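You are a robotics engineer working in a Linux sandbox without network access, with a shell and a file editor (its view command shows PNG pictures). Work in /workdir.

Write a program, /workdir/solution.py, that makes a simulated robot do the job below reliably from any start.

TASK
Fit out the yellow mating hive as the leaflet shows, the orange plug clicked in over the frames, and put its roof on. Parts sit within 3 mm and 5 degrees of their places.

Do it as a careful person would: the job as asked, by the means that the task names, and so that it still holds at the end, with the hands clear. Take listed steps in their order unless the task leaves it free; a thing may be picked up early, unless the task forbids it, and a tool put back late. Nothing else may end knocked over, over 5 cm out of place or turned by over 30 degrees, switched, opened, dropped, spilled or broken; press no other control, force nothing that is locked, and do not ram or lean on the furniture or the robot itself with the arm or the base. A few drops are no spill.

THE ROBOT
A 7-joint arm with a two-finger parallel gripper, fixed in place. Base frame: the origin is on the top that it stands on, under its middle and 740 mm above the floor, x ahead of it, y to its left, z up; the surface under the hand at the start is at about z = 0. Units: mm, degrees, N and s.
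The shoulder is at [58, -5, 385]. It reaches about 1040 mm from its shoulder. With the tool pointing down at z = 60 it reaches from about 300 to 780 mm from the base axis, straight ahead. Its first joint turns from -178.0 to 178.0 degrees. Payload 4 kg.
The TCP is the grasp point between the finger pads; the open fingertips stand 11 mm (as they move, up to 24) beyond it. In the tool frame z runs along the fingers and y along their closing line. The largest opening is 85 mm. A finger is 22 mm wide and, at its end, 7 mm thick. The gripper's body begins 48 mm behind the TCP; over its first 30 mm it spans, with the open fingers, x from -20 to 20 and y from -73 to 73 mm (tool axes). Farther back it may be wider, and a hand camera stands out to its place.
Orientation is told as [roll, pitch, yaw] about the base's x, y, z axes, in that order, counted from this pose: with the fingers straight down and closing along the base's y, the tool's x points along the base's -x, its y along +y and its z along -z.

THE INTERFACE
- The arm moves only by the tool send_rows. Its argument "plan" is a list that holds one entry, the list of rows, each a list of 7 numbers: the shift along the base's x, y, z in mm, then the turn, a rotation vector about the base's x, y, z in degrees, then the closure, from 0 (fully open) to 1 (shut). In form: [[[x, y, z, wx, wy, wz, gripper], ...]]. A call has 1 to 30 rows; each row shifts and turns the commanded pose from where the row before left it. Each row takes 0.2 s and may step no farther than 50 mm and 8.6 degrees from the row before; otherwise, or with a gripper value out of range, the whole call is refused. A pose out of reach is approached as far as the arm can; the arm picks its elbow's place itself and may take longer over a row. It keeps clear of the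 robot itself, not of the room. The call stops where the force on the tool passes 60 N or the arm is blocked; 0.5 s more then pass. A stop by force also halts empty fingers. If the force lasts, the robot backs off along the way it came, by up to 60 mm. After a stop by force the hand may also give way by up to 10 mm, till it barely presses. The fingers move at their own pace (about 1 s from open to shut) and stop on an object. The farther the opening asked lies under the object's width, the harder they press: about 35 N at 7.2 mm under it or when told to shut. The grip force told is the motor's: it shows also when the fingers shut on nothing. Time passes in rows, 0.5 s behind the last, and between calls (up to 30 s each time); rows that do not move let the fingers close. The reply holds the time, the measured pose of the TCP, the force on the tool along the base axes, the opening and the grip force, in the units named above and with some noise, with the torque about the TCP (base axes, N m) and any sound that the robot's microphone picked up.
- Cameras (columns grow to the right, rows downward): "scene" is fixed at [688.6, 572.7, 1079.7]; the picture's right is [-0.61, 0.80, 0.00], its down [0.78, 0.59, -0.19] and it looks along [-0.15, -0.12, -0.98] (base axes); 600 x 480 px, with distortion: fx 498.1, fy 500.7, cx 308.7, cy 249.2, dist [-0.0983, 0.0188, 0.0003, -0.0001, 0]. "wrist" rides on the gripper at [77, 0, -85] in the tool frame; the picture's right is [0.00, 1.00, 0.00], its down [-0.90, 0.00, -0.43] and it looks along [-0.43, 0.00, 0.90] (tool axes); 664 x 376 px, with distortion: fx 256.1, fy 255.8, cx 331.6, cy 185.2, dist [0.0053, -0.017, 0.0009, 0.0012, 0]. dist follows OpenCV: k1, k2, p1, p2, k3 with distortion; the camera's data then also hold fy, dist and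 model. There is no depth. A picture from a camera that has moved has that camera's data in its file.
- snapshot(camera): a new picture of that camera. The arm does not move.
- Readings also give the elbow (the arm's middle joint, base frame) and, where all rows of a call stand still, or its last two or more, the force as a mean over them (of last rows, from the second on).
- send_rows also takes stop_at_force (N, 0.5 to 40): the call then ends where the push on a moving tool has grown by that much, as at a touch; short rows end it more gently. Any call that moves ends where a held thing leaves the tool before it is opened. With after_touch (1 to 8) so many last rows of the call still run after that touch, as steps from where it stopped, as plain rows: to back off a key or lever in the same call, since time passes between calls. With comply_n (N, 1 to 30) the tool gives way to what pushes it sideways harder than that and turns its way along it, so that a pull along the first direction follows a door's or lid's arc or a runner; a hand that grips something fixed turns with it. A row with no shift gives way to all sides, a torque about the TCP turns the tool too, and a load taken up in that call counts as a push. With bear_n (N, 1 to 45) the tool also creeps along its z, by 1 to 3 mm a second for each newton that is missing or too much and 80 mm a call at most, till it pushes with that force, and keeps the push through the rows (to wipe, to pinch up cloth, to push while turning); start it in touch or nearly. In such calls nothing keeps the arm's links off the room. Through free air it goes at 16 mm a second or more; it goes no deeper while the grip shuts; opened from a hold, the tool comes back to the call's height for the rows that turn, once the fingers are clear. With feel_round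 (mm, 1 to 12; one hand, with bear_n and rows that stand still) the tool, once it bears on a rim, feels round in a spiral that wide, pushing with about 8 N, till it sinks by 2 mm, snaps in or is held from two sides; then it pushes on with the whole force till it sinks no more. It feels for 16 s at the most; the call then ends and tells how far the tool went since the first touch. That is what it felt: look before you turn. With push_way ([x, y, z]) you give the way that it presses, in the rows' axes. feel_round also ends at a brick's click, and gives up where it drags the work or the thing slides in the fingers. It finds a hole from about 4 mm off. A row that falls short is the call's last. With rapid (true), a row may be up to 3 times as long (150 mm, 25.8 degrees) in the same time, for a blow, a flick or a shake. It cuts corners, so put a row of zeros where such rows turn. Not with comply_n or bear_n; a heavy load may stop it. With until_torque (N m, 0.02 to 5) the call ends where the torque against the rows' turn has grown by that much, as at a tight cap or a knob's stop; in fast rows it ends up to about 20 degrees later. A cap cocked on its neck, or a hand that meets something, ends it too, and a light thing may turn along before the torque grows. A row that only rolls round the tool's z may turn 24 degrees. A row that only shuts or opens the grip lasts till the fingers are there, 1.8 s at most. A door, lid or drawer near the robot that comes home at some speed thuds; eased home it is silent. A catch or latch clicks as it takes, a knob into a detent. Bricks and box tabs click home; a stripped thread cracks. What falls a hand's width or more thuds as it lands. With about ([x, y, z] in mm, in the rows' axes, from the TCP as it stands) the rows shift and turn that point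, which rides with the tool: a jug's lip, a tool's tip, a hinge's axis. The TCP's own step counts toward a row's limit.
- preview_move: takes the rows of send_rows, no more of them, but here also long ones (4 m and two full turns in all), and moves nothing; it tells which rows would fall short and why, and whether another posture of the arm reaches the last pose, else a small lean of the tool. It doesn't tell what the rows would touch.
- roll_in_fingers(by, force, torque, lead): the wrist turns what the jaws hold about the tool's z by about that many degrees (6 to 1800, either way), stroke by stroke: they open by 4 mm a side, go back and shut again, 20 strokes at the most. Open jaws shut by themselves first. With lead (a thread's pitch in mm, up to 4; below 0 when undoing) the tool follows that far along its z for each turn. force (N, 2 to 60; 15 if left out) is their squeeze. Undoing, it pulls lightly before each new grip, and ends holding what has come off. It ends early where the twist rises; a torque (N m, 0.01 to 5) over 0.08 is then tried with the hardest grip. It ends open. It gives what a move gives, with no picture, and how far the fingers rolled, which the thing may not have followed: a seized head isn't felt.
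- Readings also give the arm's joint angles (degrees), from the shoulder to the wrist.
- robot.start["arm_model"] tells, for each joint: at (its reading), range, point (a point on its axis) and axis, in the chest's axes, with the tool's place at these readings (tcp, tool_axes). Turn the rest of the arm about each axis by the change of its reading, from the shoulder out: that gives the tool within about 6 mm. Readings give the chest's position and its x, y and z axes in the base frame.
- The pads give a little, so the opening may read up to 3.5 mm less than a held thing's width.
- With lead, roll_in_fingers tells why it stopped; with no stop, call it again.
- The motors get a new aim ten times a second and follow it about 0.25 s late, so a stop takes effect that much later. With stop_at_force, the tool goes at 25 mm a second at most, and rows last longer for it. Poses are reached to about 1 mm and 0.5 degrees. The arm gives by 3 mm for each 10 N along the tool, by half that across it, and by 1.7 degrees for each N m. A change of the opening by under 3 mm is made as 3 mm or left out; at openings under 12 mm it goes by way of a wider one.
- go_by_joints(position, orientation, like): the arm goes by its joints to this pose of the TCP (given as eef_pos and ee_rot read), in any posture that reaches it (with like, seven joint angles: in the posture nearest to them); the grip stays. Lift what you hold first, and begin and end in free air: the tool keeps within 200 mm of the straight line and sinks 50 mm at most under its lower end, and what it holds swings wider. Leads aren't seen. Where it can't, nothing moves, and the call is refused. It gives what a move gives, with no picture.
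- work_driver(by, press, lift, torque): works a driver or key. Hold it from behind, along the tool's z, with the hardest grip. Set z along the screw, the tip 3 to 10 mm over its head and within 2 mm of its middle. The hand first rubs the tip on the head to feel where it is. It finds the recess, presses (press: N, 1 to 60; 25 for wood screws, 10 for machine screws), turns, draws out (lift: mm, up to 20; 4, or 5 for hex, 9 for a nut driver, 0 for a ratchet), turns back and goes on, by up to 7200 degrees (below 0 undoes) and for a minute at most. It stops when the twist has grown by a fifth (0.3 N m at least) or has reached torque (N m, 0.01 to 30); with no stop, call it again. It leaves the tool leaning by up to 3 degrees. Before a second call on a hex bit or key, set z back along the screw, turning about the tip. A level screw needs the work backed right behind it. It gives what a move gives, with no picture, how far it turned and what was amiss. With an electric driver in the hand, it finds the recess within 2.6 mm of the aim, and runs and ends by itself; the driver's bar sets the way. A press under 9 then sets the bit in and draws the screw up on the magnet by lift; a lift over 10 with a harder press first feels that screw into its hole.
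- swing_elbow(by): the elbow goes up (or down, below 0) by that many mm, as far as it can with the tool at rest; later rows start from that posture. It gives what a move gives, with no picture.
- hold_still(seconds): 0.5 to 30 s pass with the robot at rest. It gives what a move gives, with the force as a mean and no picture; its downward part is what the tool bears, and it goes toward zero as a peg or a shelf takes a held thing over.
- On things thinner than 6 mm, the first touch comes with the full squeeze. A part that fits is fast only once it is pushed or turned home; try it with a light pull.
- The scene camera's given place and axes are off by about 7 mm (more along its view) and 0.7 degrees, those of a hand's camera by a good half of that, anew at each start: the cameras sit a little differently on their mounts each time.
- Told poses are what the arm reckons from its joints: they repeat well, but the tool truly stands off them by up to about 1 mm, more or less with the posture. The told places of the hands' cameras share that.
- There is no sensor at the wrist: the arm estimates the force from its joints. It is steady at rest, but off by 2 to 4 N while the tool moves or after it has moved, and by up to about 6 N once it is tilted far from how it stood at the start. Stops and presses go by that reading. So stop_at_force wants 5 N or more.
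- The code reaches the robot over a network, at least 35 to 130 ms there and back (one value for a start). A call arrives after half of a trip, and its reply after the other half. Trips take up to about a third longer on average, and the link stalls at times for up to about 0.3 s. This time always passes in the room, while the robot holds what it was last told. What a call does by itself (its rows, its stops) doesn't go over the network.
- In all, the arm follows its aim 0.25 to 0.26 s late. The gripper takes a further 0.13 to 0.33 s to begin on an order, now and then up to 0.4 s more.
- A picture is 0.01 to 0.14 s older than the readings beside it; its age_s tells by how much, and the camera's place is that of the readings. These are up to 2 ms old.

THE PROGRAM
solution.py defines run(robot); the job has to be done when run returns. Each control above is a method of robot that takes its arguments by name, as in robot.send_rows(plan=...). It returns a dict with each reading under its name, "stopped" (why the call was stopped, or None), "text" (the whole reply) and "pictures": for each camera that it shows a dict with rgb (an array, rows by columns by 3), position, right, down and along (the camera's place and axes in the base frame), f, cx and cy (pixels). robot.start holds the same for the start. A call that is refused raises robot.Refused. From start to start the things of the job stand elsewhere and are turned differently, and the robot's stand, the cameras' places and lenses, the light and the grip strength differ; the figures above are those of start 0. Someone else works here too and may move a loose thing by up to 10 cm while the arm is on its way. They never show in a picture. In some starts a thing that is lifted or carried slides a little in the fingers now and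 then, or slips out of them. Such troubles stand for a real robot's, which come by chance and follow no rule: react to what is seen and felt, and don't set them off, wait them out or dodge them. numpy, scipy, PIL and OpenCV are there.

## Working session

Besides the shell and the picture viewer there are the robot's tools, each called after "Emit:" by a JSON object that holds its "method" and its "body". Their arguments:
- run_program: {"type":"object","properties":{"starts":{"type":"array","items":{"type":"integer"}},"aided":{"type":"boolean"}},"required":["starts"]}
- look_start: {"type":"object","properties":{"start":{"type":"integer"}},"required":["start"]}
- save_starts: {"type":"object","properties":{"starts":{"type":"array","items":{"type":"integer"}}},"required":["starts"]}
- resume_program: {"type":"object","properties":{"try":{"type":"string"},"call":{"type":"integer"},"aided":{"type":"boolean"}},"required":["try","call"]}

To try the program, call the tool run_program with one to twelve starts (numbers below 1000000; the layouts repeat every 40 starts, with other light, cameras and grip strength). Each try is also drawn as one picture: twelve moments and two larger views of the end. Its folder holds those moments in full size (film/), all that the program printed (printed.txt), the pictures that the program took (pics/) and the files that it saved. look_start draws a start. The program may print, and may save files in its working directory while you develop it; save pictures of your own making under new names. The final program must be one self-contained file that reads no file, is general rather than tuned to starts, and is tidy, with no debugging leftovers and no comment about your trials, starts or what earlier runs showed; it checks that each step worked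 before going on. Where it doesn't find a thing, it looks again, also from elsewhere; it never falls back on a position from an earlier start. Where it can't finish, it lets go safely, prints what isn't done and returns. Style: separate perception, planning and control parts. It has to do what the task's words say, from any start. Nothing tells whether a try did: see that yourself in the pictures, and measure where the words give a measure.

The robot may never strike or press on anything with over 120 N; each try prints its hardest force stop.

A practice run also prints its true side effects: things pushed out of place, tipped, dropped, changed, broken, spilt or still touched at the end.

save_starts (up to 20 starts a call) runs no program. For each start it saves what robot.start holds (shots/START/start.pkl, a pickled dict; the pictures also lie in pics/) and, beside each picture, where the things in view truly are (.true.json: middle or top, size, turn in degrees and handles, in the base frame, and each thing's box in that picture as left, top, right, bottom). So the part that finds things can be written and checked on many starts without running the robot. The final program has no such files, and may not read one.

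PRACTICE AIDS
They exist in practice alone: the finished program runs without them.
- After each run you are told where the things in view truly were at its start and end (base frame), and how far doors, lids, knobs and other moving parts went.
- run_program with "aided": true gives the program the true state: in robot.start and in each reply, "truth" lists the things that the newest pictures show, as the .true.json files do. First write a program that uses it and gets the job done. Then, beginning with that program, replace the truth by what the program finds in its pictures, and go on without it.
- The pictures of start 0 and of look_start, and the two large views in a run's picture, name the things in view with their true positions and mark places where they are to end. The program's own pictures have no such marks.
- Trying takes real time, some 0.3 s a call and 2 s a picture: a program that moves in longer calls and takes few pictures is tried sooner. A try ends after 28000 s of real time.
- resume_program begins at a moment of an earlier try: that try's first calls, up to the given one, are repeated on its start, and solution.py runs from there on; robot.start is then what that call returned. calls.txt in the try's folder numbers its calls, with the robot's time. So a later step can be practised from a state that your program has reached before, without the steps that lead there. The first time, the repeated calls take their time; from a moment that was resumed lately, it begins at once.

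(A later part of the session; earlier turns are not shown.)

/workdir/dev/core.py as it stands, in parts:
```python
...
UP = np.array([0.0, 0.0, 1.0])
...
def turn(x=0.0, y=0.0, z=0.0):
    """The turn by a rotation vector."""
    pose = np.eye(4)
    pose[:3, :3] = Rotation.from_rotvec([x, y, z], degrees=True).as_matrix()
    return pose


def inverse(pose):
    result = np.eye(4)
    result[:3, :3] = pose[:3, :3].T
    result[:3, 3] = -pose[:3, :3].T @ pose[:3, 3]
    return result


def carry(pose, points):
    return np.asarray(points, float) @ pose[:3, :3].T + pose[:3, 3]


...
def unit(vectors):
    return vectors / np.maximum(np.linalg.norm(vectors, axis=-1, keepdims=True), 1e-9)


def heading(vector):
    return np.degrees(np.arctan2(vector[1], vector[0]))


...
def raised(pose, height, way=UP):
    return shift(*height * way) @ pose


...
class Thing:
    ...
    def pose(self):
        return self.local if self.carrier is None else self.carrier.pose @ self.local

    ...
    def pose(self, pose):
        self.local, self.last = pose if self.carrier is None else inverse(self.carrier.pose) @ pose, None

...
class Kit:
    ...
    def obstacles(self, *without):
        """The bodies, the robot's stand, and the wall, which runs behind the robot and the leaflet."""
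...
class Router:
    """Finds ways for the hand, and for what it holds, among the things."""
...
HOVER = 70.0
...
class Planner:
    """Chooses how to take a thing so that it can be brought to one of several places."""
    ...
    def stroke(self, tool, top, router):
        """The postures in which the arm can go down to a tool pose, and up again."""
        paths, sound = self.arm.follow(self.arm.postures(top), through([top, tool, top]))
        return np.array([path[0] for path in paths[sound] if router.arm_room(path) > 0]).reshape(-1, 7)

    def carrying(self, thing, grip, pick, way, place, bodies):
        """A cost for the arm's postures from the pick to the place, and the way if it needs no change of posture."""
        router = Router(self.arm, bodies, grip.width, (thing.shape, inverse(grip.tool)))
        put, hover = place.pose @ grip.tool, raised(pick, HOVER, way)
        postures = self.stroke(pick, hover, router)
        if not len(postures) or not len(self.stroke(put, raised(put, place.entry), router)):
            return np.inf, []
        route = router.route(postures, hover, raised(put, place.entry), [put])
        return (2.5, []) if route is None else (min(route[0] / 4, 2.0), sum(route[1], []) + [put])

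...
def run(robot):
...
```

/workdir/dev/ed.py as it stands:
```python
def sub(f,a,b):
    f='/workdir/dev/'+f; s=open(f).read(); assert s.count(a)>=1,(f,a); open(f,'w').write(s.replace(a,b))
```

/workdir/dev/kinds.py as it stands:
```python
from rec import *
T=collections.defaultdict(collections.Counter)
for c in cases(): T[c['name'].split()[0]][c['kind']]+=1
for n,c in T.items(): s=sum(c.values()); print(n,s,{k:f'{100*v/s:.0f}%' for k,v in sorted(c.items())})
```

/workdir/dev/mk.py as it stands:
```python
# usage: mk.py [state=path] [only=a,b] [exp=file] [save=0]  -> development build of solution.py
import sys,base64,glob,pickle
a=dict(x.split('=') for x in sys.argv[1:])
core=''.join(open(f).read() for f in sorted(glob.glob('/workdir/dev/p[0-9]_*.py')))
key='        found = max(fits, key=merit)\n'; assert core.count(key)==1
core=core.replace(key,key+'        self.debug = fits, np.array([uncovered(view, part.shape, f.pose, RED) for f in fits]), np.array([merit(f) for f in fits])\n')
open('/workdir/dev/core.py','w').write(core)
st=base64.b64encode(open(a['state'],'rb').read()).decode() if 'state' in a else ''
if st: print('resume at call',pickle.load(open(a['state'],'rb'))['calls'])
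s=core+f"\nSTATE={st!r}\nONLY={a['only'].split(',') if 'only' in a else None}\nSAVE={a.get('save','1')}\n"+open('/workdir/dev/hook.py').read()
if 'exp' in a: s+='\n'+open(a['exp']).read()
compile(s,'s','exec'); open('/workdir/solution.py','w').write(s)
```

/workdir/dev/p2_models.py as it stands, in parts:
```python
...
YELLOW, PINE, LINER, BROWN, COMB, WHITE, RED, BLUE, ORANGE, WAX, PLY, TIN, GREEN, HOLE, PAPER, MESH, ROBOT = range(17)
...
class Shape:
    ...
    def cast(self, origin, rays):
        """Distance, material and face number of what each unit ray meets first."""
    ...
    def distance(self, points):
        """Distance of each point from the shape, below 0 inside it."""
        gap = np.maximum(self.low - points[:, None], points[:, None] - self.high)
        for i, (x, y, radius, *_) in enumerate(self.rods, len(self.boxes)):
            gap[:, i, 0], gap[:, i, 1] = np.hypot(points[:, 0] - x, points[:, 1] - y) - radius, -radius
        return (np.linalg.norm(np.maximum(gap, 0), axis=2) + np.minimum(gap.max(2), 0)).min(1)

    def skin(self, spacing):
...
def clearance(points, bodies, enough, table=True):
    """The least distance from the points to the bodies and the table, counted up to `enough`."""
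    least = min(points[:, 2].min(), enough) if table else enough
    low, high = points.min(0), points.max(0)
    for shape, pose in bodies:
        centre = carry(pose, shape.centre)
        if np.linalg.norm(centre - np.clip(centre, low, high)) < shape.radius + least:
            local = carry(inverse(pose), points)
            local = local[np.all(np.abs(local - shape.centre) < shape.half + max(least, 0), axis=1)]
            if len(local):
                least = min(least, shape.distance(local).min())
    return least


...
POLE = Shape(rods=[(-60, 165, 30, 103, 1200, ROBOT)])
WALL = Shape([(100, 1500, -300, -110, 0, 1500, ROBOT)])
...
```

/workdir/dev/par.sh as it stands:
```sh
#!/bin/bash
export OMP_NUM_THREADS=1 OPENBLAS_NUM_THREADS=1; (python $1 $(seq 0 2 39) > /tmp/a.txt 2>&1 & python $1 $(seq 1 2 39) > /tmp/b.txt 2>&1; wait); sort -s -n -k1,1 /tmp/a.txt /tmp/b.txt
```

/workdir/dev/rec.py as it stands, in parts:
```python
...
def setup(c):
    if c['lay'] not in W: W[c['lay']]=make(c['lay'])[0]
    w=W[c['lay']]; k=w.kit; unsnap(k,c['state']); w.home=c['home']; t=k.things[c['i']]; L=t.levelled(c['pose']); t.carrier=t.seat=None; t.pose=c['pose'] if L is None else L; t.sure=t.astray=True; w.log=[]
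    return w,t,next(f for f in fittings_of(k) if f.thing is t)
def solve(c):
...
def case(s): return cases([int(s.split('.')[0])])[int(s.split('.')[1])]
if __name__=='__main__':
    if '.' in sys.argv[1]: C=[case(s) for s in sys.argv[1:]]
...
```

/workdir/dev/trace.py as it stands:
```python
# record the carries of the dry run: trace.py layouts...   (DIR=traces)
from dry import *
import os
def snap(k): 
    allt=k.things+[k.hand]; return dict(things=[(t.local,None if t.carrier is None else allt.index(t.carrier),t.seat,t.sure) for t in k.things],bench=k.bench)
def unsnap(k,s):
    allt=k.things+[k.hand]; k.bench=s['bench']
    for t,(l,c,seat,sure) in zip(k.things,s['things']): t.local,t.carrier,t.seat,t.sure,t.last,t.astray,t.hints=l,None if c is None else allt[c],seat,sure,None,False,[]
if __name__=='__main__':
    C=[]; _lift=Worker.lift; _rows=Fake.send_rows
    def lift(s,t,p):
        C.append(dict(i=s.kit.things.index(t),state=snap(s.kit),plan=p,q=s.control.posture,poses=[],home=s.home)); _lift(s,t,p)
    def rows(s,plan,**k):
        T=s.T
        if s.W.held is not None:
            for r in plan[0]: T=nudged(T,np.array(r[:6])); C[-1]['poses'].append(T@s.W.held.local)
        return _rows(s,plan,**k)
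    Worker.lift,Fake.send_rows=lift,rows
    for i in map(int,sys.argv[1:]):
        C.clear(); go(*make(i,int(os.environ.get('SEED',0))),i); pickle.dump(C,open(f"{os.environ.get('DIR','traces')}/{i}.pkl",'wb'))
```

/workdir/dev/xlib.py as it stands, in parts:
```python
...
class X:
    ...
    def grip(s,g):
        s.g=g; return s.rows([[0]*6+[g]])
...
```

```bash
cd /workdir/dev; export OMP_NUM_THREADS=1; pkill -f rec.py; tail -n 8 /tmp/a.txt /tmp/b.txt | cut -c1-160; ls traces | tr '\n' ' '; python -c "
import cProfile,pstats
from rec import *
c=case('3.11'); solve(c); cProfile.run('solve(c)','/tmp/p'); pstats.Stats('/tmp/p').sort_stats('cumtime').print_stats(28)" | cut -c1-150 | tail -36
```

```text
==> /tmp/a.txt <==
Traceback (most recent call last):
  File "/workdir/dev/gen.py", line 19, in <module>
    unsnap(k,c['state']); t=k.things[c['i']]; P=c['poses']; n,far=edge(k,i); H=np.array([p[2,3] for p in P])
                                                                  ~~~~^^^^^
  File "/workdir/dev/gen.py", line 6, in edge
    yaw=45*round(heading(k.leaflet.pose[:2,0])/45); n=carry(turn(z=yaw),(0,-1,0))
                         ~~~~~~~~~~~~~~^^^^^^
TypeError: 'NoneType' object is not subscriptable

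==> /tmp/b.txt <==
Traceback (most recent call last):
  File "/workdir/dev/gen.py", line 19, in <module>
    unsnap(k,c['state']); t=k.things[c['i']]; P=c['poses']; n,far=edge(k,i); H=np.array([p[2,3] for p in P])
                                                                  ~~~~^^^^^
  File "/workdir/dev/gen.py", line 6, in edge
    yaw=45*round(heading(k.leaflet.pose[:2,0])/45); n=carry(turn(z=yaw),(0,-1,0))
                         ~~~~~~~~~~~~~~^^^^^^
TypeError: 'NoneType' object is not subscriptable
0.pkl 1.pkl 10.pkl 11.pkl 12.pkl 13.pkl 14.pkl 15.pkl 16.pkl 17.pkl 18.pkl 19.pkl 2.pkl 20.pkl 21.pkl 22.pkl 23.pkl 24.pkl 25.pkl 26.pkl 27.pkl 28.pkl 29.pkl 3.pkl 30.pkl 31.pkl 32.pkl 33.pkl 34.pkl 35.pkl 36.pkl 37.pkl 38.pkl 39.pkl 4.pkl 5.pkl 6.pkl 7.pkl 8.pkl 9.pkl c0.pkl c1.pkl c11.pkl c13.pkl c15.pkl c2.pkl c3.pkl c4.pkl c5.pkl c7.pkl c9.pkl          60538539 function calls (60457562 primitive calls) in 60.308 seconds

   Ordered by: cumulative time
   List reduced from 274 to 28 due to restriction <28>

   ncalls  tottime  percall  cumtime  percall filename:lineno(function)
        1    0.000    0.000   60.309   60.309 {built-in method builtins.exec}
        1    0.000    0.000   60.309   60.309 <string>:1(<module>)
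        1    0.000    0.000   60.309   60.309 /workdir/dev/rec.py:22(solve)
        3    0.000    0.000   60.308   20.103 /workdir/dev/core.py:2464(advance)
        4    0.001    0.000   50.732   12.683 /workdir/dev/core.py:1757(choose)
       15    0.007    0.000   45.871    3.058 /workdir/dev/core.py:1674(plan)
        3    0.002    0.001   44.650   14.883 /workdir/dev/core.py:1744(stage)
      118    0.004    0.000   42.179    0.357 /workdir/dev/core.py:1664(carrying)
      118    0.015    0.000   36.472    0.309 /workdir/dev/core.py:1474(route)
   100625    4.640    0.000   27.860    0.000 /workdir/dev/core.py:212(clearance)
    11821    0.949    0.000   21.500    0.002 /workdir/dev/core.py:1333(approach)
      644    0.121    0.000   21.235    0.033 /workdir/dev/core.py:1380(follow)
    39506    6.054    0.000   18.112    0.000 /workdir/dev/core.py:1320(forward)
      526    0.018    0.000   16.631    0.032 /workdir/dev/core.py:1464(ways)
    32879    0.097    0.000   14.810    0.000 /workdir/dev/core.py:1413(hand_clearance)
       43    0.202    0.005   12.851    0.299 /workdir/dev/core.py:1587(spread)
190752/150179    0.044    0.000   12.283    0.000 {built-in method builtins.min}
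     1894    0.003    0.000   12.258    0.006 /workdir/dev/core.py:1429(free)
    32863    0.030    0.000   12.246    0.000 /workdir/dev/core.py:1430(<genexpr>)
   856013   11.666    0.000   11.666    0.000 {method 'reduce' of 'numpy.ufunc' objects}
     1317    0.015    0.000   10.591    0.008 /workdir/dev/core.py:1625(room)
      874    0.004    0.000    9.285    0.011 /workdir/dev/core.py:1650(leaving)
       13    0.018    0.001    8.136    0.626 /workdir/dev/core.py:1718(lodgings)
       62    0.000    0.000    7.418    0.120 /workdir/dev/core.py:1727(<genexpr>)
     1708    0.018    0.000    7.274    0.004 /workdir/dev/core.py:1711(rate)
     1709    0.001    0.000    7.041    0.004 {built-in method builtins.next}
```

```bash
cd /workdir/dev; export OMP_NUM_THREADS=1; python - <<'E'
from ed import sub
sub('gen.py',"yaw=45*round(heading(k.leaflet.pose[:2,0])/45); n=carry(turn(z=yaw),(0,-1,0))","yaw=45*round(heading(k.rack.pose[:2,0])/45); n=carry(turn(z=yaw),(0,-1,0)); n*=np.sign(n@k.rack.centre)")
sub('rec.py',"W={}\n","""W={}
def carrying(self, thing, grip, pick, way, place, bodies):
    router = Router(self.arm, bodies, grip.width); put, hover = place.pose @ grip.tool, raised(pick, HOVER, way)
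    return (0.5,[put]) if len(self.stroke(pick, hover, router)) and len(self.stroke(put, raised(put, place.entry), router)) else (np.inf,[])
Planner.carrying=carrying
""")
E
python - <<'E'
from core import *
import timeit
p=np.random.rand(3000,3)
for s in ['p.min(0)','p.T.copy().min(1)','np.all(np.abs(p-.5)<.2,axis=1)','(np.abs(p-.5)<.2).T.copy().all(0)','carry(np.eye(4),p)','inverse(np.eye(4))','np.linalg.norm(p[0]-np.clip(p[0],p[1],p[2]))']: print(s,round(timeit.timeit(s,globals=globals(),number=2000)/2000*1e6),'us')
E
./par.sh gen.py | wc -l; python kinds.py
```

```text
p.min(0) 82 us
p.T.copy().min(1) 5 us
np.all(np.abs(p-.5)<.2,axis=1) 55 us
(np.abs(p-.5)<.2).T.copy().all(0) 9 us
carry(np.eye(4),p) 23 us
inverse(np.eye(4)) 5 us
np.linalg.norm(p[0]-np.clip(p[0],p[1],p[2])) 4 us
40
gate 130 {'OFF': '1%', 'deep': '1%', 'lean': '25%', 'rack': '2%', 'table': '72%'}
feeder 80 {'hive': '26%', 'lean': '5%', 'table': '69%'}
excluder 160 {'OFF': '2%', 'deep': '1%', 'hive': '31%', 'lean': '19%', 'rack': '46%', 'table': '1%'}
frame 320 {'OFF': '1%', 'hive': '40%', 'lean': '13%', 'rack': '38%', 'table': '9%'}
crown 92 {'hive': '43%', 'lean': '12%', 'table': '45%'}
plug 122 {'OFF': '2%', 'hive': '36%', 'lean': '1%', 'table': '61%'}
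roof 80 {'OFF': '12%', 'hive': '20%', 'lean': '36%', 'table': '31%'}
```

```bash
cd /workdir/dev; export OMP_NUM_THREADS=1; python - <<'E'
from ed import sub
sub('p2_models.py','''        gap = np.maximum(self.low - points[:, None], points[:, None] - self.high)
        for i, (x, y, radius, *_) in enumerate(self.rods, len(self.boxes)):
            gap[:, i, 0], gap[:, i, 1] = np.hypot(points[:, 0] - x, points[:, 1] - y) - radius, -radius
        return (np.linalg.norm(np.maximum(gap, 0), axis=2) + np.minimum(gap.max(2), 0)).min(1)
''','''        rows = np.ascontiguousarray(points.T)
        gap = np.maximum(self.low[..., None] - rows, rows - self.high[..., None])
        for i, (x, y, radius, *_) in enumerate(self.rods, len(self.boxes)):
            gap[i, 0], gap[i, 1] = np.hypot(rows[0] - x, rows[1] - y) - radius, -radius
        return (np.sqrt(np.square(np.maximum(gap, 0)).sum(1)) + np.minimum(gap.max(1), 0)).min(0)
''')
sub('p2_models.py','''    least = min(points[:, 2].min(), enough) if table else enough
    low, high = points.min(0), points.max(0)
    for shape, pose in bodies:
        centre = carry(pose, shape.centre)
        if np.linalg.norm(centre - np.clip(centre, low, high)) < shape.radius + least:
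            local = carry(inverse(pose), points)
            local = local[np.all(np.abs(local - shape.centre) < shape.half + max(least, 0), axis=1)]
            if len(local):
                least = min(least, shape.distance(local).min())
    return least
''','''    rows = np.ascontiguousarray(points.T)
    low, high = rows.min(1), rows.max(1)
    least = min(low[2], enough) if table else enough
    for shape, pose in bodies:
        centre = carry(pose, shape.centre)
        gap = np.maximum(np.maximum(low - centre, centre - high), 0)
        if gap @ gap < (shape.radius + max(least, 0)) ** 2:
            local = pose[:3, :3].T @ (rows - centre[:, None])
            near = np.all(np.abs(local) < shape.half[:, None] + max(least, 0), axis=0)
            if near.any():
                least = min(least, shape.distance(local[:, near].T + shape.centre).min())
    return least
''')
E
python mk.py; python rec.py 3.11 3.11 2.7; cat > recall.sh <<'E'
#!/bin/bash
export OMP_NUM_THREADS=1; python rec.py 0 $@ > /tmp/r0.txt 2>&1 & python rec.py 1 $@ > /tmp/r1.txt 2>&1; wait; cat /tmp/r0.txt /tmp/r1.txt | sort -n > /tmp/rec.txt
E
chmod +x recall.sh; cat > recsum.py <<'E'
import sys,collections,glob
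L=[l.strip() for f in (sys.argv[1:] or ['/tmp/r0.txt','/tmp/r1.txt']) for l in open(f) if ' | ' in l]
T=collections.defaultdict(lambda:[0,0,0,0])
for l in L:
    a=l.split(' | ')[0].split(); name=a[1]; kind=next(x for x in a if x in('table','hive','deep','rack','lean')); t=T[name,kind]; t[0]+=1; t[1]+='ok' not in a; t[2]+=len(a)-a.index(kind)-2; t[3]+='rake' in a
for n in dict.fromkeys(k[0] for k in T): print(n,'  '.join(f'{k[1]} {t[1]}/{t[0]} (mv {t[2]/t[0]:.1f} rk {t[3]})' for k,t in sorted(T.items()) if k[0]==n))
print('fails',sum(t[1] for t in T.values()),'of',len(L))
E
./recall.sh > /dev/null 2>&1 &
sleep 500; python recsum.py
```

```text
3.11 frame 1 lean ok lay1(10,4) lay3(10,15) seat(14,6) | h[51, 216, 10] up[1.0, -0.0, -0.1] r662 10s
3.11 frame 1 lean ok lay1(10,4) lay3(10,15) seat(14,6) | h[51, 216, 10] up[1.0, -0.0, -0.1] r662 8s
2.7 excluder lean FAIL  | h[163, -3, 34] up[0.7, -0.0, -0.7] r638 24s
gate deep 1/1 (mv 7.0 rk 1)  lean 3/7 (mv 2.0 rk 1)  table 3/17 (mv 1.7 rk 1)
feeder hive 1/2 (mv 1.5 rk 0)  table 1/13 (mv 1.6 rk 1)
excluder deep 1/1 (mv 0.0 rk 0)  hive 0/6 (mv 2.0 rk 0)  lean 2/6 (mv 1.8 rk 1)  rack 0/17 (mv 1.5 rk 0)
frame hive 0/26 (mv 1.4 rk 0)  lean 0/8 (mv 2.6 rk 1)  rack 3/22 (mv 1.6 rk 2)  table 0/1 (mv 2.0 rk 0)
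crown hive 0/8 (mv 1.0 rk 0)  lean 0/2 (mv 1.0 rk 0)  table 0/6 (mv 1.3 rk 0)
plug hive 0/9 (mv 1.0 rk 0)  table 2/9 (mv 2.8 rk 0)
roof hive 0/2 (mv 1.0 rk 0)  lean 2/3 (mv 0.3 rk 0)  table 0/8 (mv 1.0 rk 0)
fails 19 of 174
```

```bash
cd /workdir/dev; export OMP_NUM_THREADS=1; cat > show.py <<'E'
from rec import *
COL={YELLOW:(40,200,230),PINE:(140,190,220),LINER:(90,140,180),BROWN:(50,80,130),COMB:(30,150,200),WHITE:(250,250,250),RED:(40,40,220),BLUE:(200,100,40),ORANGE:(20,120,250),WAX:(100,200,240),PLY:(150,205,230),TIN:(200,200,200),GREEN:(50,100,40),HOLE:(10,10,10),PAPER:(235,235,235),MESH:(200,200,210),ROBOT:(70,70,70)}
def render(bodies,target,az,el,half=170,n=260,mark=None):
    d=-carry(turn(z=az)@turn(y=-el),(1,0,0)); eye=target-900*d; r=unit(np.cross(d,UP)); u=np.cross(d,r); g=np.linspace(-half,half,n); x,y=np.meshgrid(g,g)
    rays=unit(900*d+x.reshape(-1,1)*r+y.reshape(-1,1)*u); depth=np.full(len(rays),np.inf); im=np.full((len(rays),3),110.)
    for s,P in bodies:
        if s is WALL or s is POLE: continue
        t=carry(P,s.centre)-eye; k=np.flatnonzero(t@t-(rays@t)**2<s.radius**2)
        if not len(k): continue
        h,m,f=s.cast(carry(inverse(P),eye),rays[k]@P[:3,:3]); ok=h<depth[k]; k=k[ok]; depth[k]=h[ok]
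        c=np.array([COL[i] for i in range(17)],float)[m[ok]]
        if P is mark: c=c*.5+(127,0,127)
        im[k]=c*np.array([.7,.85,1])[f[ok]%3][:,None]
    D=np.minimum(depth,2000).reshape(n,n).astype(np.float32); im=im.reshape(n,n,3); im[np.abs(cv2.Laplacian(D,-1))>8]*=.5
    return np.ascontiguousarray(im.astype(np.uint8))
if __name__=='__main__':
    ims=[]
    for s in sys.argv[1:]:
        c=case(s); w,t,f=setup(c); k=w.kit; P=t.pose; B=k.obstacles(t)+[(t.shape,P)]
        im=render(B,t.centre,heading(t.centre)+200,62,mark=P); cv2.putText(im,s,(3,14),0,.5,(255,255,255),1); ims.append(im)
    while len(ims)%6: ims.append(0*ims[0])
    cv2.imwrite('/workdir/view/a.png',np.vstack([np.hstack(ims[i:i+6]) for i in range(0,len(ims),6)]))
E
sleep 240; cat /tmp/r0.txt /tmp/r1.txt | grep -v ' ok ' | sort -n | cut -c1-170 > /tmp/f.txt; cat /tmp/f.txt; python show.py $(cut -d' ' -f1 /tmp/f.txt | head -30)
```

```text
  return distance, np.degrees(np.arccos(min(a[:3, 2] @ b[:3, 2], 1)))
  return distance, np.degrees(np.arccos(min(a[:3, 2] @ b[:3, 2], 1)))
  return distance, np.degrees(np.arccos(min(a[:3, 2] @ b[:3, 2], 1)))
/workdir/dev/core.py:402: RuntimeWarning: invalid value encountered in arccos
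/workdir/dev/core.py:402: RuntimeWarning: invalid value encountered in arccos
/workdir/dev/core.py:402: RuntimeWarning: invalid value encountered in arccos
0.10 frame 1 rack FAIL  | h[120, 133, 37] up[-0.9, 0.3, 0.3] r616 6s
0.14 frame 3 rack LOOP rake rake rake rake rake rake rake | h[96, 127, 27] up[0.9, -0.0, -0.5] r650 221s
0.2 gate lean LOOP rake rake lay1(26,7) lay1(26,5) lay1(26,5) lay1(26,5) lay1(26,5) | h[100, 106, 29] up[-0.9, -0.5, 0.1] r621 11s
0.3 gate table LOOP lay1(26,5) lay1(26,5) lay1(26,5) lay1(26,5) lay1(26,5) lay1(26,5) lay1(26,5) | h[35, 226, 9] up[0.0, -1.0, -0.0] r522 9s
1.1 gate lean FAIL  | h[-69, -137, 8] up[-0.0, 1.0, 0.1] r764 1s
1.20 plug table LOOP lay2(27.5,6) lay2(27.5,5) lay2(27.5,5) lay2(27.5,5) lay2(27.5,5) lay2(27.5,5) lay2(27.5,5) | h[70, 101, 17] up[0.0, 0.0, -1.0] r553 16s
2.5 feeder hive FAIL  | h[-38, 7, 128] up[-1.0, 0.1, -0.2] r736 2s
2.7 excluder lean FAIL  | h[163, -3, 34] up[0.7, -0.0, -0.7] r638 23s
3.3 gate deep LOOP rake rake rake rake rake rake rake | h[61, -4, 40] up[-0.0, -0.9, -0.5] r644 15s
3.4 feeder table LOOP rake rake rake rake rake rake rake | h[66, 137, 25] up[1.0, -0.0, -0.0] r626 20s
4.21 plug table LOOP lay2(27.5,5) lay2(27.5,5) lay2(27.5,5) lay2(27.5,5) lay2(27.5,5) lay2(27.5,5) lay2(27.5,5) | h[139, 166, 17] up[-0.0, -0.0, -1.0] r446 19s
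4.24 roof lean FAIL  | h[0, -142, 81] up[-0.0, 0.7, 0.7] r751 5s
4.3 gate table FAIL  | h[-15, -152, 4] up[0.0, 1.0, 0.2] r779 1s
4.8 excluder lean FAIL  | h[157, -57, 35] up[0.7, -0.0, 0.7] r627 4s
5.0 gate table FAIL rake | h[-181, -86, 9] up[0.0, -1.0, -0.0] r732 4s
5.13 frame 3 rack FAIL  | h[-122, -267, 53] up[-0.3, 0.0, 1.0] r535 90s
5.2 feeder lean LOOP rake rake rake rake rake rake rake | h[29, -136, 46] up[-0.8, 0.0, -0.6] r534 102s
7.0 gate lean FAIL  | h[-64, -115, 23] up[-0.7, 0.7, -0.2] r617 2s
7.21 roof lean LOOP rake rake rake rake rake rake rake | h[34, -294, 33] up[-0.0, -0.0, -1.0] r409 33s
8.20 roof lean FAIL  | h[-5, 138, 81] up[-0.0, 0.7, 0.7] r792 5s
8.21 roof lean FAIL  | h[-2, 137, 81] up[-0.0, 0.7, 0.7] r793 5s
8.4 excluder deep FAIL  | h[-27, 8, 15] up[-1.0, 0.0, 0.0] r730 3s
10.21 plug table LOOP lay2(27.5,5) lay2(27.5,5) lay2(27.5,5) lay2(27.5,5) lay2(27.5,5) lay2(27.5,5) lay2(27.5,5) | h[-187, -94, 17] up[0.0, 0.0, -1.0] r418 19s
12.25 roof lean FAIL rake | h[-11, 199, 33] up[0.0, -0.0, -1.0] r727 10s
13.23 plug table LOOP lay2(27.5,6) lay2(27.5,5) lay2(27.5,5) lay2(27.5,5) lay2(27.5,5) lay2(27.5,5) lay2(27.5,5) | h[-12, 136, 17] up[0.0, 0.0, -1.0] r508 20sTraceback (most recent call last):
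  File "/workdir/dev/show.py", line 19, in <module>
    c=case(s); w,t,f=setup(c); k=w.kit; P=t.pose; B=k.obstacles(t)+[(t.shape,P)]
  File "/workdir/dev/rec.py", line 36, in case
    def case(s): return cases([int(s.split('.')[0])])[int(s.split('.')[1])]
                               ~~~^^^^^^^^^^^^^^^^^
ValueError: invalid literal for int() with base 10: '/workdir/dev/core'
```

View /workdir/view/a.png

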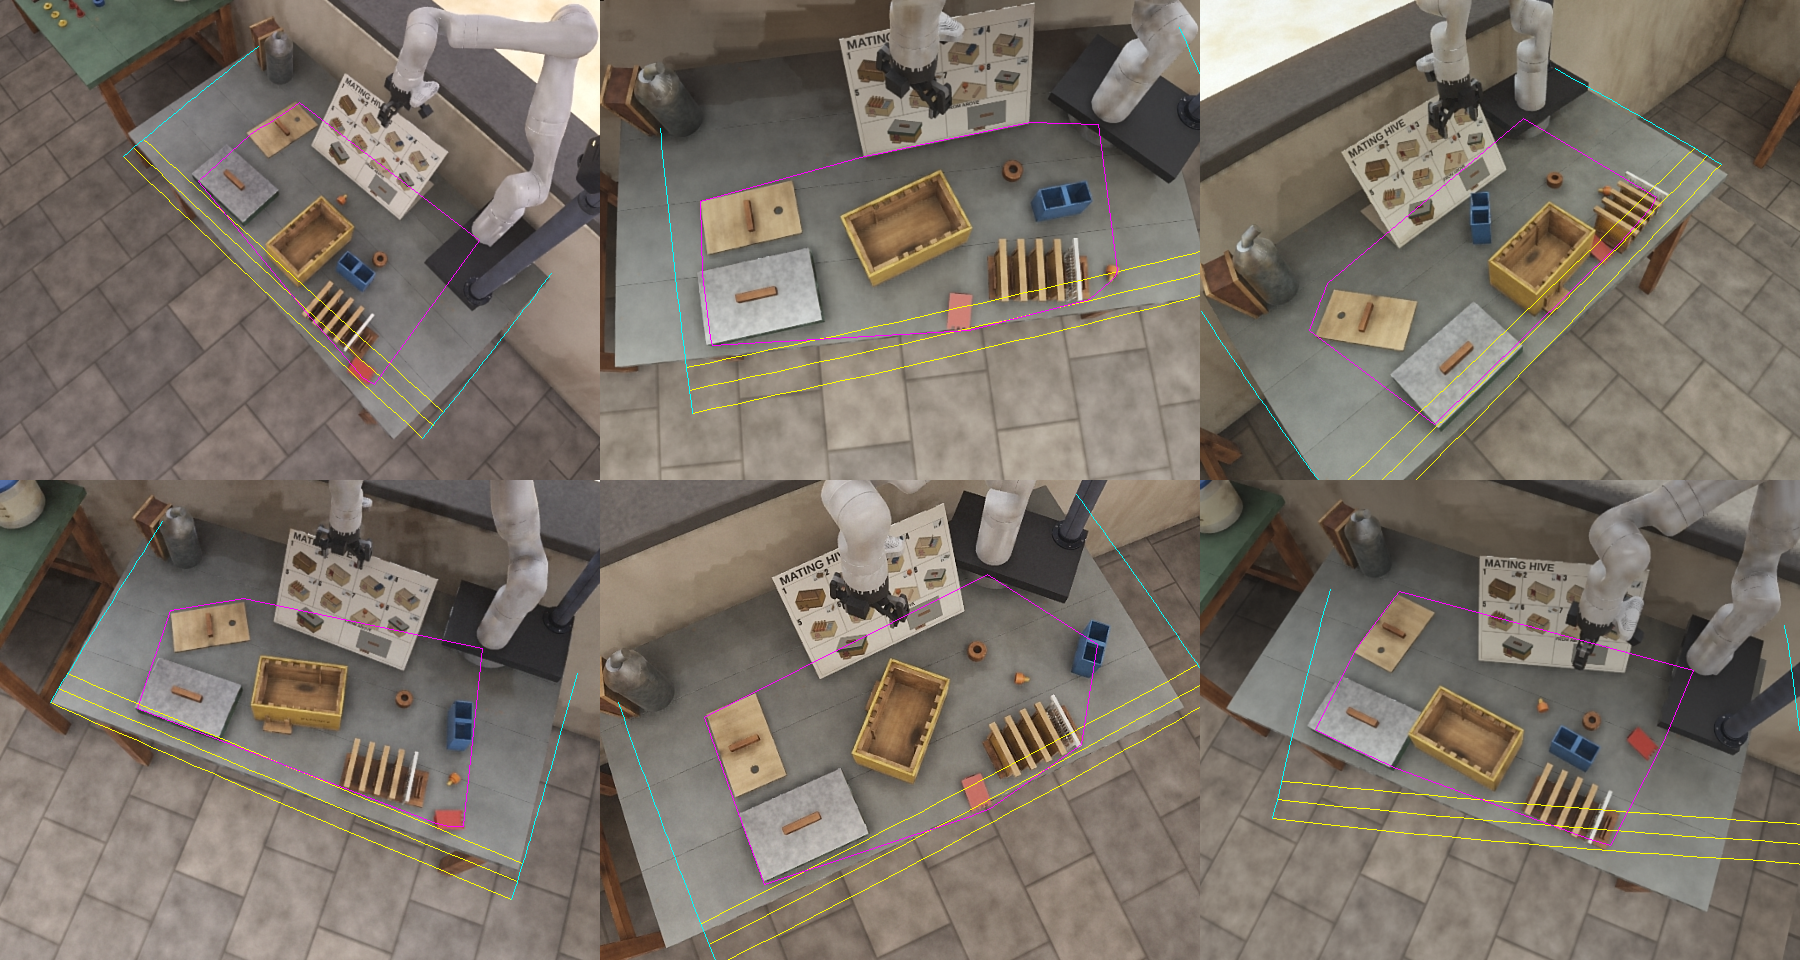

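```bash
cd /workdir/dev; export OMP_NUM_THREADS=1; python - <<'E'
from ed import sub
sub('p2_models.py',"np.arccos(min(a[:3, 2] @ b[:3, 2], 1))","np.arccos(np.clip(a[:3, 2] @ b[:3, 2], -1, 1))")
E
python show.py 0.10 0.14 0.2 1.1 2.5 2.7 3.3 3.4 4.24 4.3 4.8 5.0 5.13 5.2 7.0 7.21 8.20 12.25
```

```text
(no output)
```

View /workdir/view/a.png

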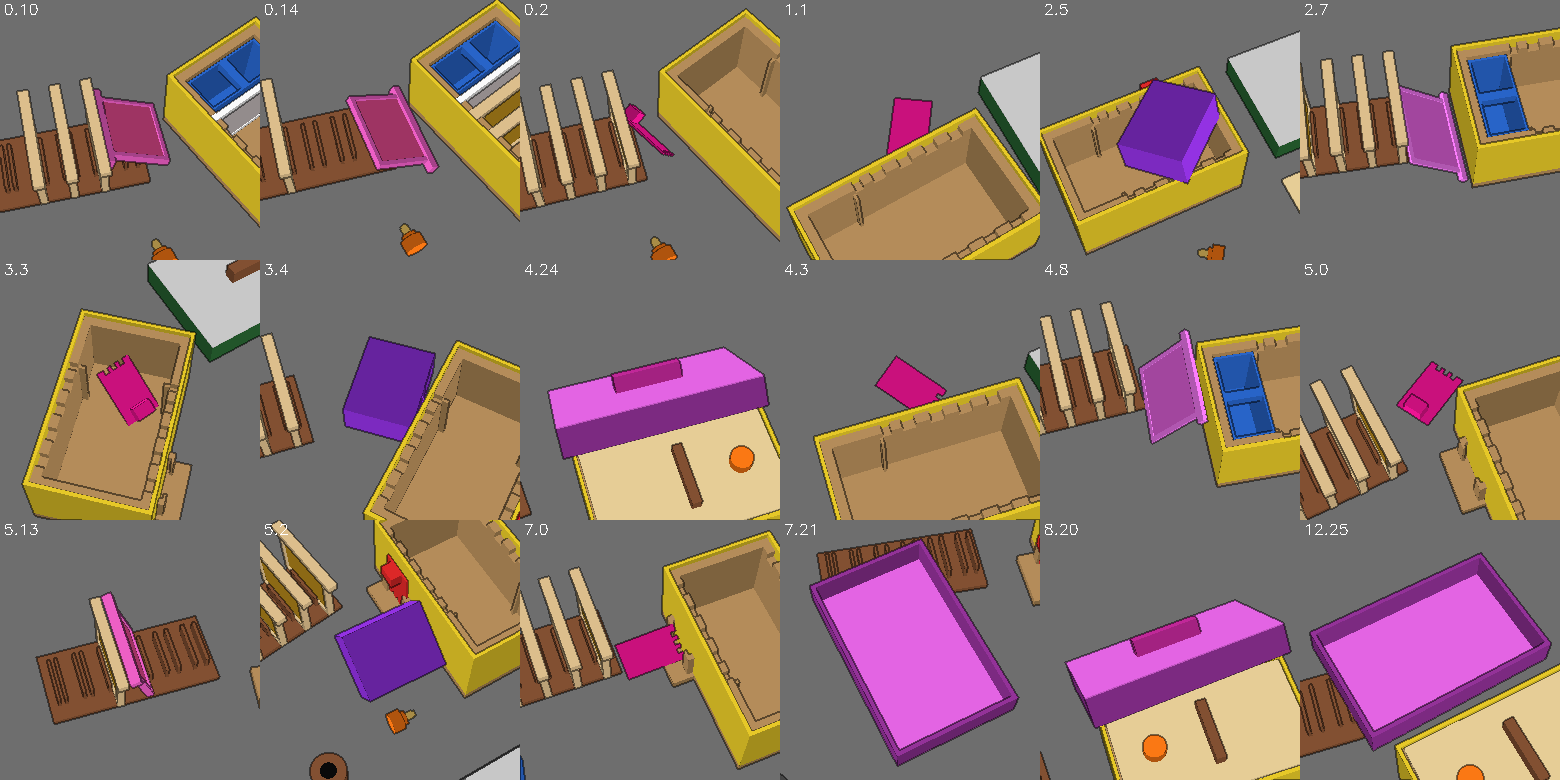

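```bash
cd /workdir/runs; for d in 01[3-79]_* 02*; do [ -f $d/log.txt ] || continue; n=$(grep -c '> pinch' $d/log.txt); s=$(grep -A1 'TROUBLE it slipped\|no longer in' $d/log.txt | grep doubt | awk '{print $NF}' | tr '\n' ' '); l=$(grep '==' $d/log.txt | tail -1 | sed 's/.*== //; s/ cpu.*//'); echo "$d picks $n last[$l] slips: $s"; done; cd ../dev; python recsum.py
```

```text
014_start2 picks 0 last[feeder] slips: feeder 
014_start4 picks 0 last[roof] slips: 
015_start4 picks 0 last[] slips: 
016_start17 picks 11 last[gate] slips: 
016_start2 picks 14 last[roof] slips: 2 board 
016_start31 picks 10 last[crown board] slips: board 
016_start38 picks 5 last[excluder] slips: 
017_start10 picks 0 last[] slips: 
017_start11 picks 0 last[] slips: 
017_start7 picks 0 last[] slips: 
017_start8 picks 0 last[] slips: 
017_start9 picks 0 last[] slips: 
019_start17 picks 21 last[roof] slips: 
019_start31 picks 13 last[roof] slips: excluder 
020_start12 picks 0 last[gate] slips: 
020_start3 picks 12 last[roof] slips: 2 
020_start38 picks 13 last[roof] slips: 
020_start8 picks 12 last[roof] slips: 
021_start8 picks 0 last[] slips: 
022_start8 picks 0 last[] slips: 
023_start12 picks 13 last[roof] slips: 
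023_start20 picks 7 last[excluder] slips: feeder excluder 
023_start38 picks 12 last[roof] slips: 
024_start13 picks 20 last[gate] slips: gate gate gate 
024_start20 picks 15 last[roof] slips: gate plug 
024_start31 picks 6 last[excluder] slips: excluder 
024_start33 picks 4 last[excluder] slips: excluder 
gate deep 1/1 (mv 7.0 rk 1)  lean 3/13 (mv 2.0 rk 2)  table 3/26 (mv 1.6 rk 1)
feeder hive 1/8 (mv 1.5 rk 0)  lean 1/2 (mv 4.0 rk 1)  table 1/17 (mv 1.5 rk 1)
excluder deep 1/1 (mv 0.0 rk 0)  hive 0/16 (mv 1.9 rk 0)  lean 2/8 (mv 2.0 rk 1)  rack 0/26 (mv 1.6 rk 0)
frame hive 0/40 (mv 1.3 rk 0)  lean 0/14 (mv 2.4 rk 1)  rack 3/42 (mv 1.6 rk 3)  table 0/6 (mv 1.8 rk 0)
crown hive 0/13 (mv 0.9 rk 0)  lean 0/3 (mv 1.0 rk 0)  table 0/12 (mv 1.2 rk 0)
plug hive 0/13 (mv 1.1 rk 0)  table 5/23 (mv 2.7 rk 0)
roof hive 0/3 (mv 1.0 rk 0)  lean 5/9 (mv 1.3 rk 2)  table 0/12 (mv 1.0 rk 0)
fails 26 of 308
```

```bash
cd /workdir/dev; ps aux | grep -c "rec.py"; ls; wc -l p[0-9]_*.py; python recsum.py 2>/dev/null | tail -60
```

```text
3
bak24
build.sh
cases
core.py
core_old.py
dims.py
dry.py
e1.py
e2.py
e3.py
e4.py
e5.py
e6.py
ed.py
gen.py
hive1.pkl
hook.py
kin0.py
kin_test.py
kinds.py
lg.sh
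lint.py
m1.py
m2.py
m3.py
m4.py
meas.py
mk.py
mont.py
old1
p1_geometry.py
p2_models.py
p3_vision.py
p4_kit.py
p5_planning.py
p6_control.py
p7_job.py
par.sh
phys.py
r1.py
rec.py
recall.sh
recsum.py
rv.py
s1.pkl
sceneerr.pkl
show.py
t1.py
t10.py
t11.py
t12.py
t13.py
t14.py
t15.py
t16.py
t17.py
t18.py
t19.py
t2.py
t20.py
t21.py
t22.py
t23.py
t24.py
t25.py
t26.py
t27.py
t28.py
t29.py
t3.py
t30.py
t31.py
t32.py
t33.py
t34.py
t35.py
t36.py
t37.py
t38.py
t39.py
t4.py
t40.py
t5.py
t6.py
t7.py
t8.py
t9.py
trace.py
traces
tv.py
xlib.py
   124 p1_geometry.py
   292 p2_models.py
   494 p3_vision.py
   393 p4_kit.py
   569 p5_planning.py
   140 p6_control.py
   533 p7_job.py
  2545 total
gate deep 1/1 (mv 7.0 rk 1)  lean 3/13 (mv 2.0 rk 2)  table 4/28 (mv 1.5 rk 1)
feeder hive 1/8 (mv 1.5 rk 0)  lean 1/2 (mv 4.0 rk 1)  table 1/18 (mv 1.4 rk 1)
excluder deep 1/1 (mv 0.0 rk 0)  hive 0/18 (mv 1.9 rk 0)  lean 2/9 (mv 2.0 rk 1)  rack 0/27 (mv 1.6 rk 0)
frame hive 0/44 (mv 1.3 rk 0)  lean 0/16 (mv 2.4 rk 2)  rack 3/43 (mv 1.7 rk 3)  table 0/7 (mv 1.9 rk 1)
crown hive 0/14 (mv 0.9 rk 0)  lean 0/3 (mv 1.0 rk 0)  table 0/14 (mv 1.2 rk 0)
plug hive 0/14 (mv 1.1 rk 0)  table 5/26 (mv 2.5 rk 0)
roof hive 0/4 (mv 1.0 rk 0)  lean 5/9 (mv 1.3 rk 2)  table 0/12 (mv 1.0 rk 0)
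fails 27 of 331
```

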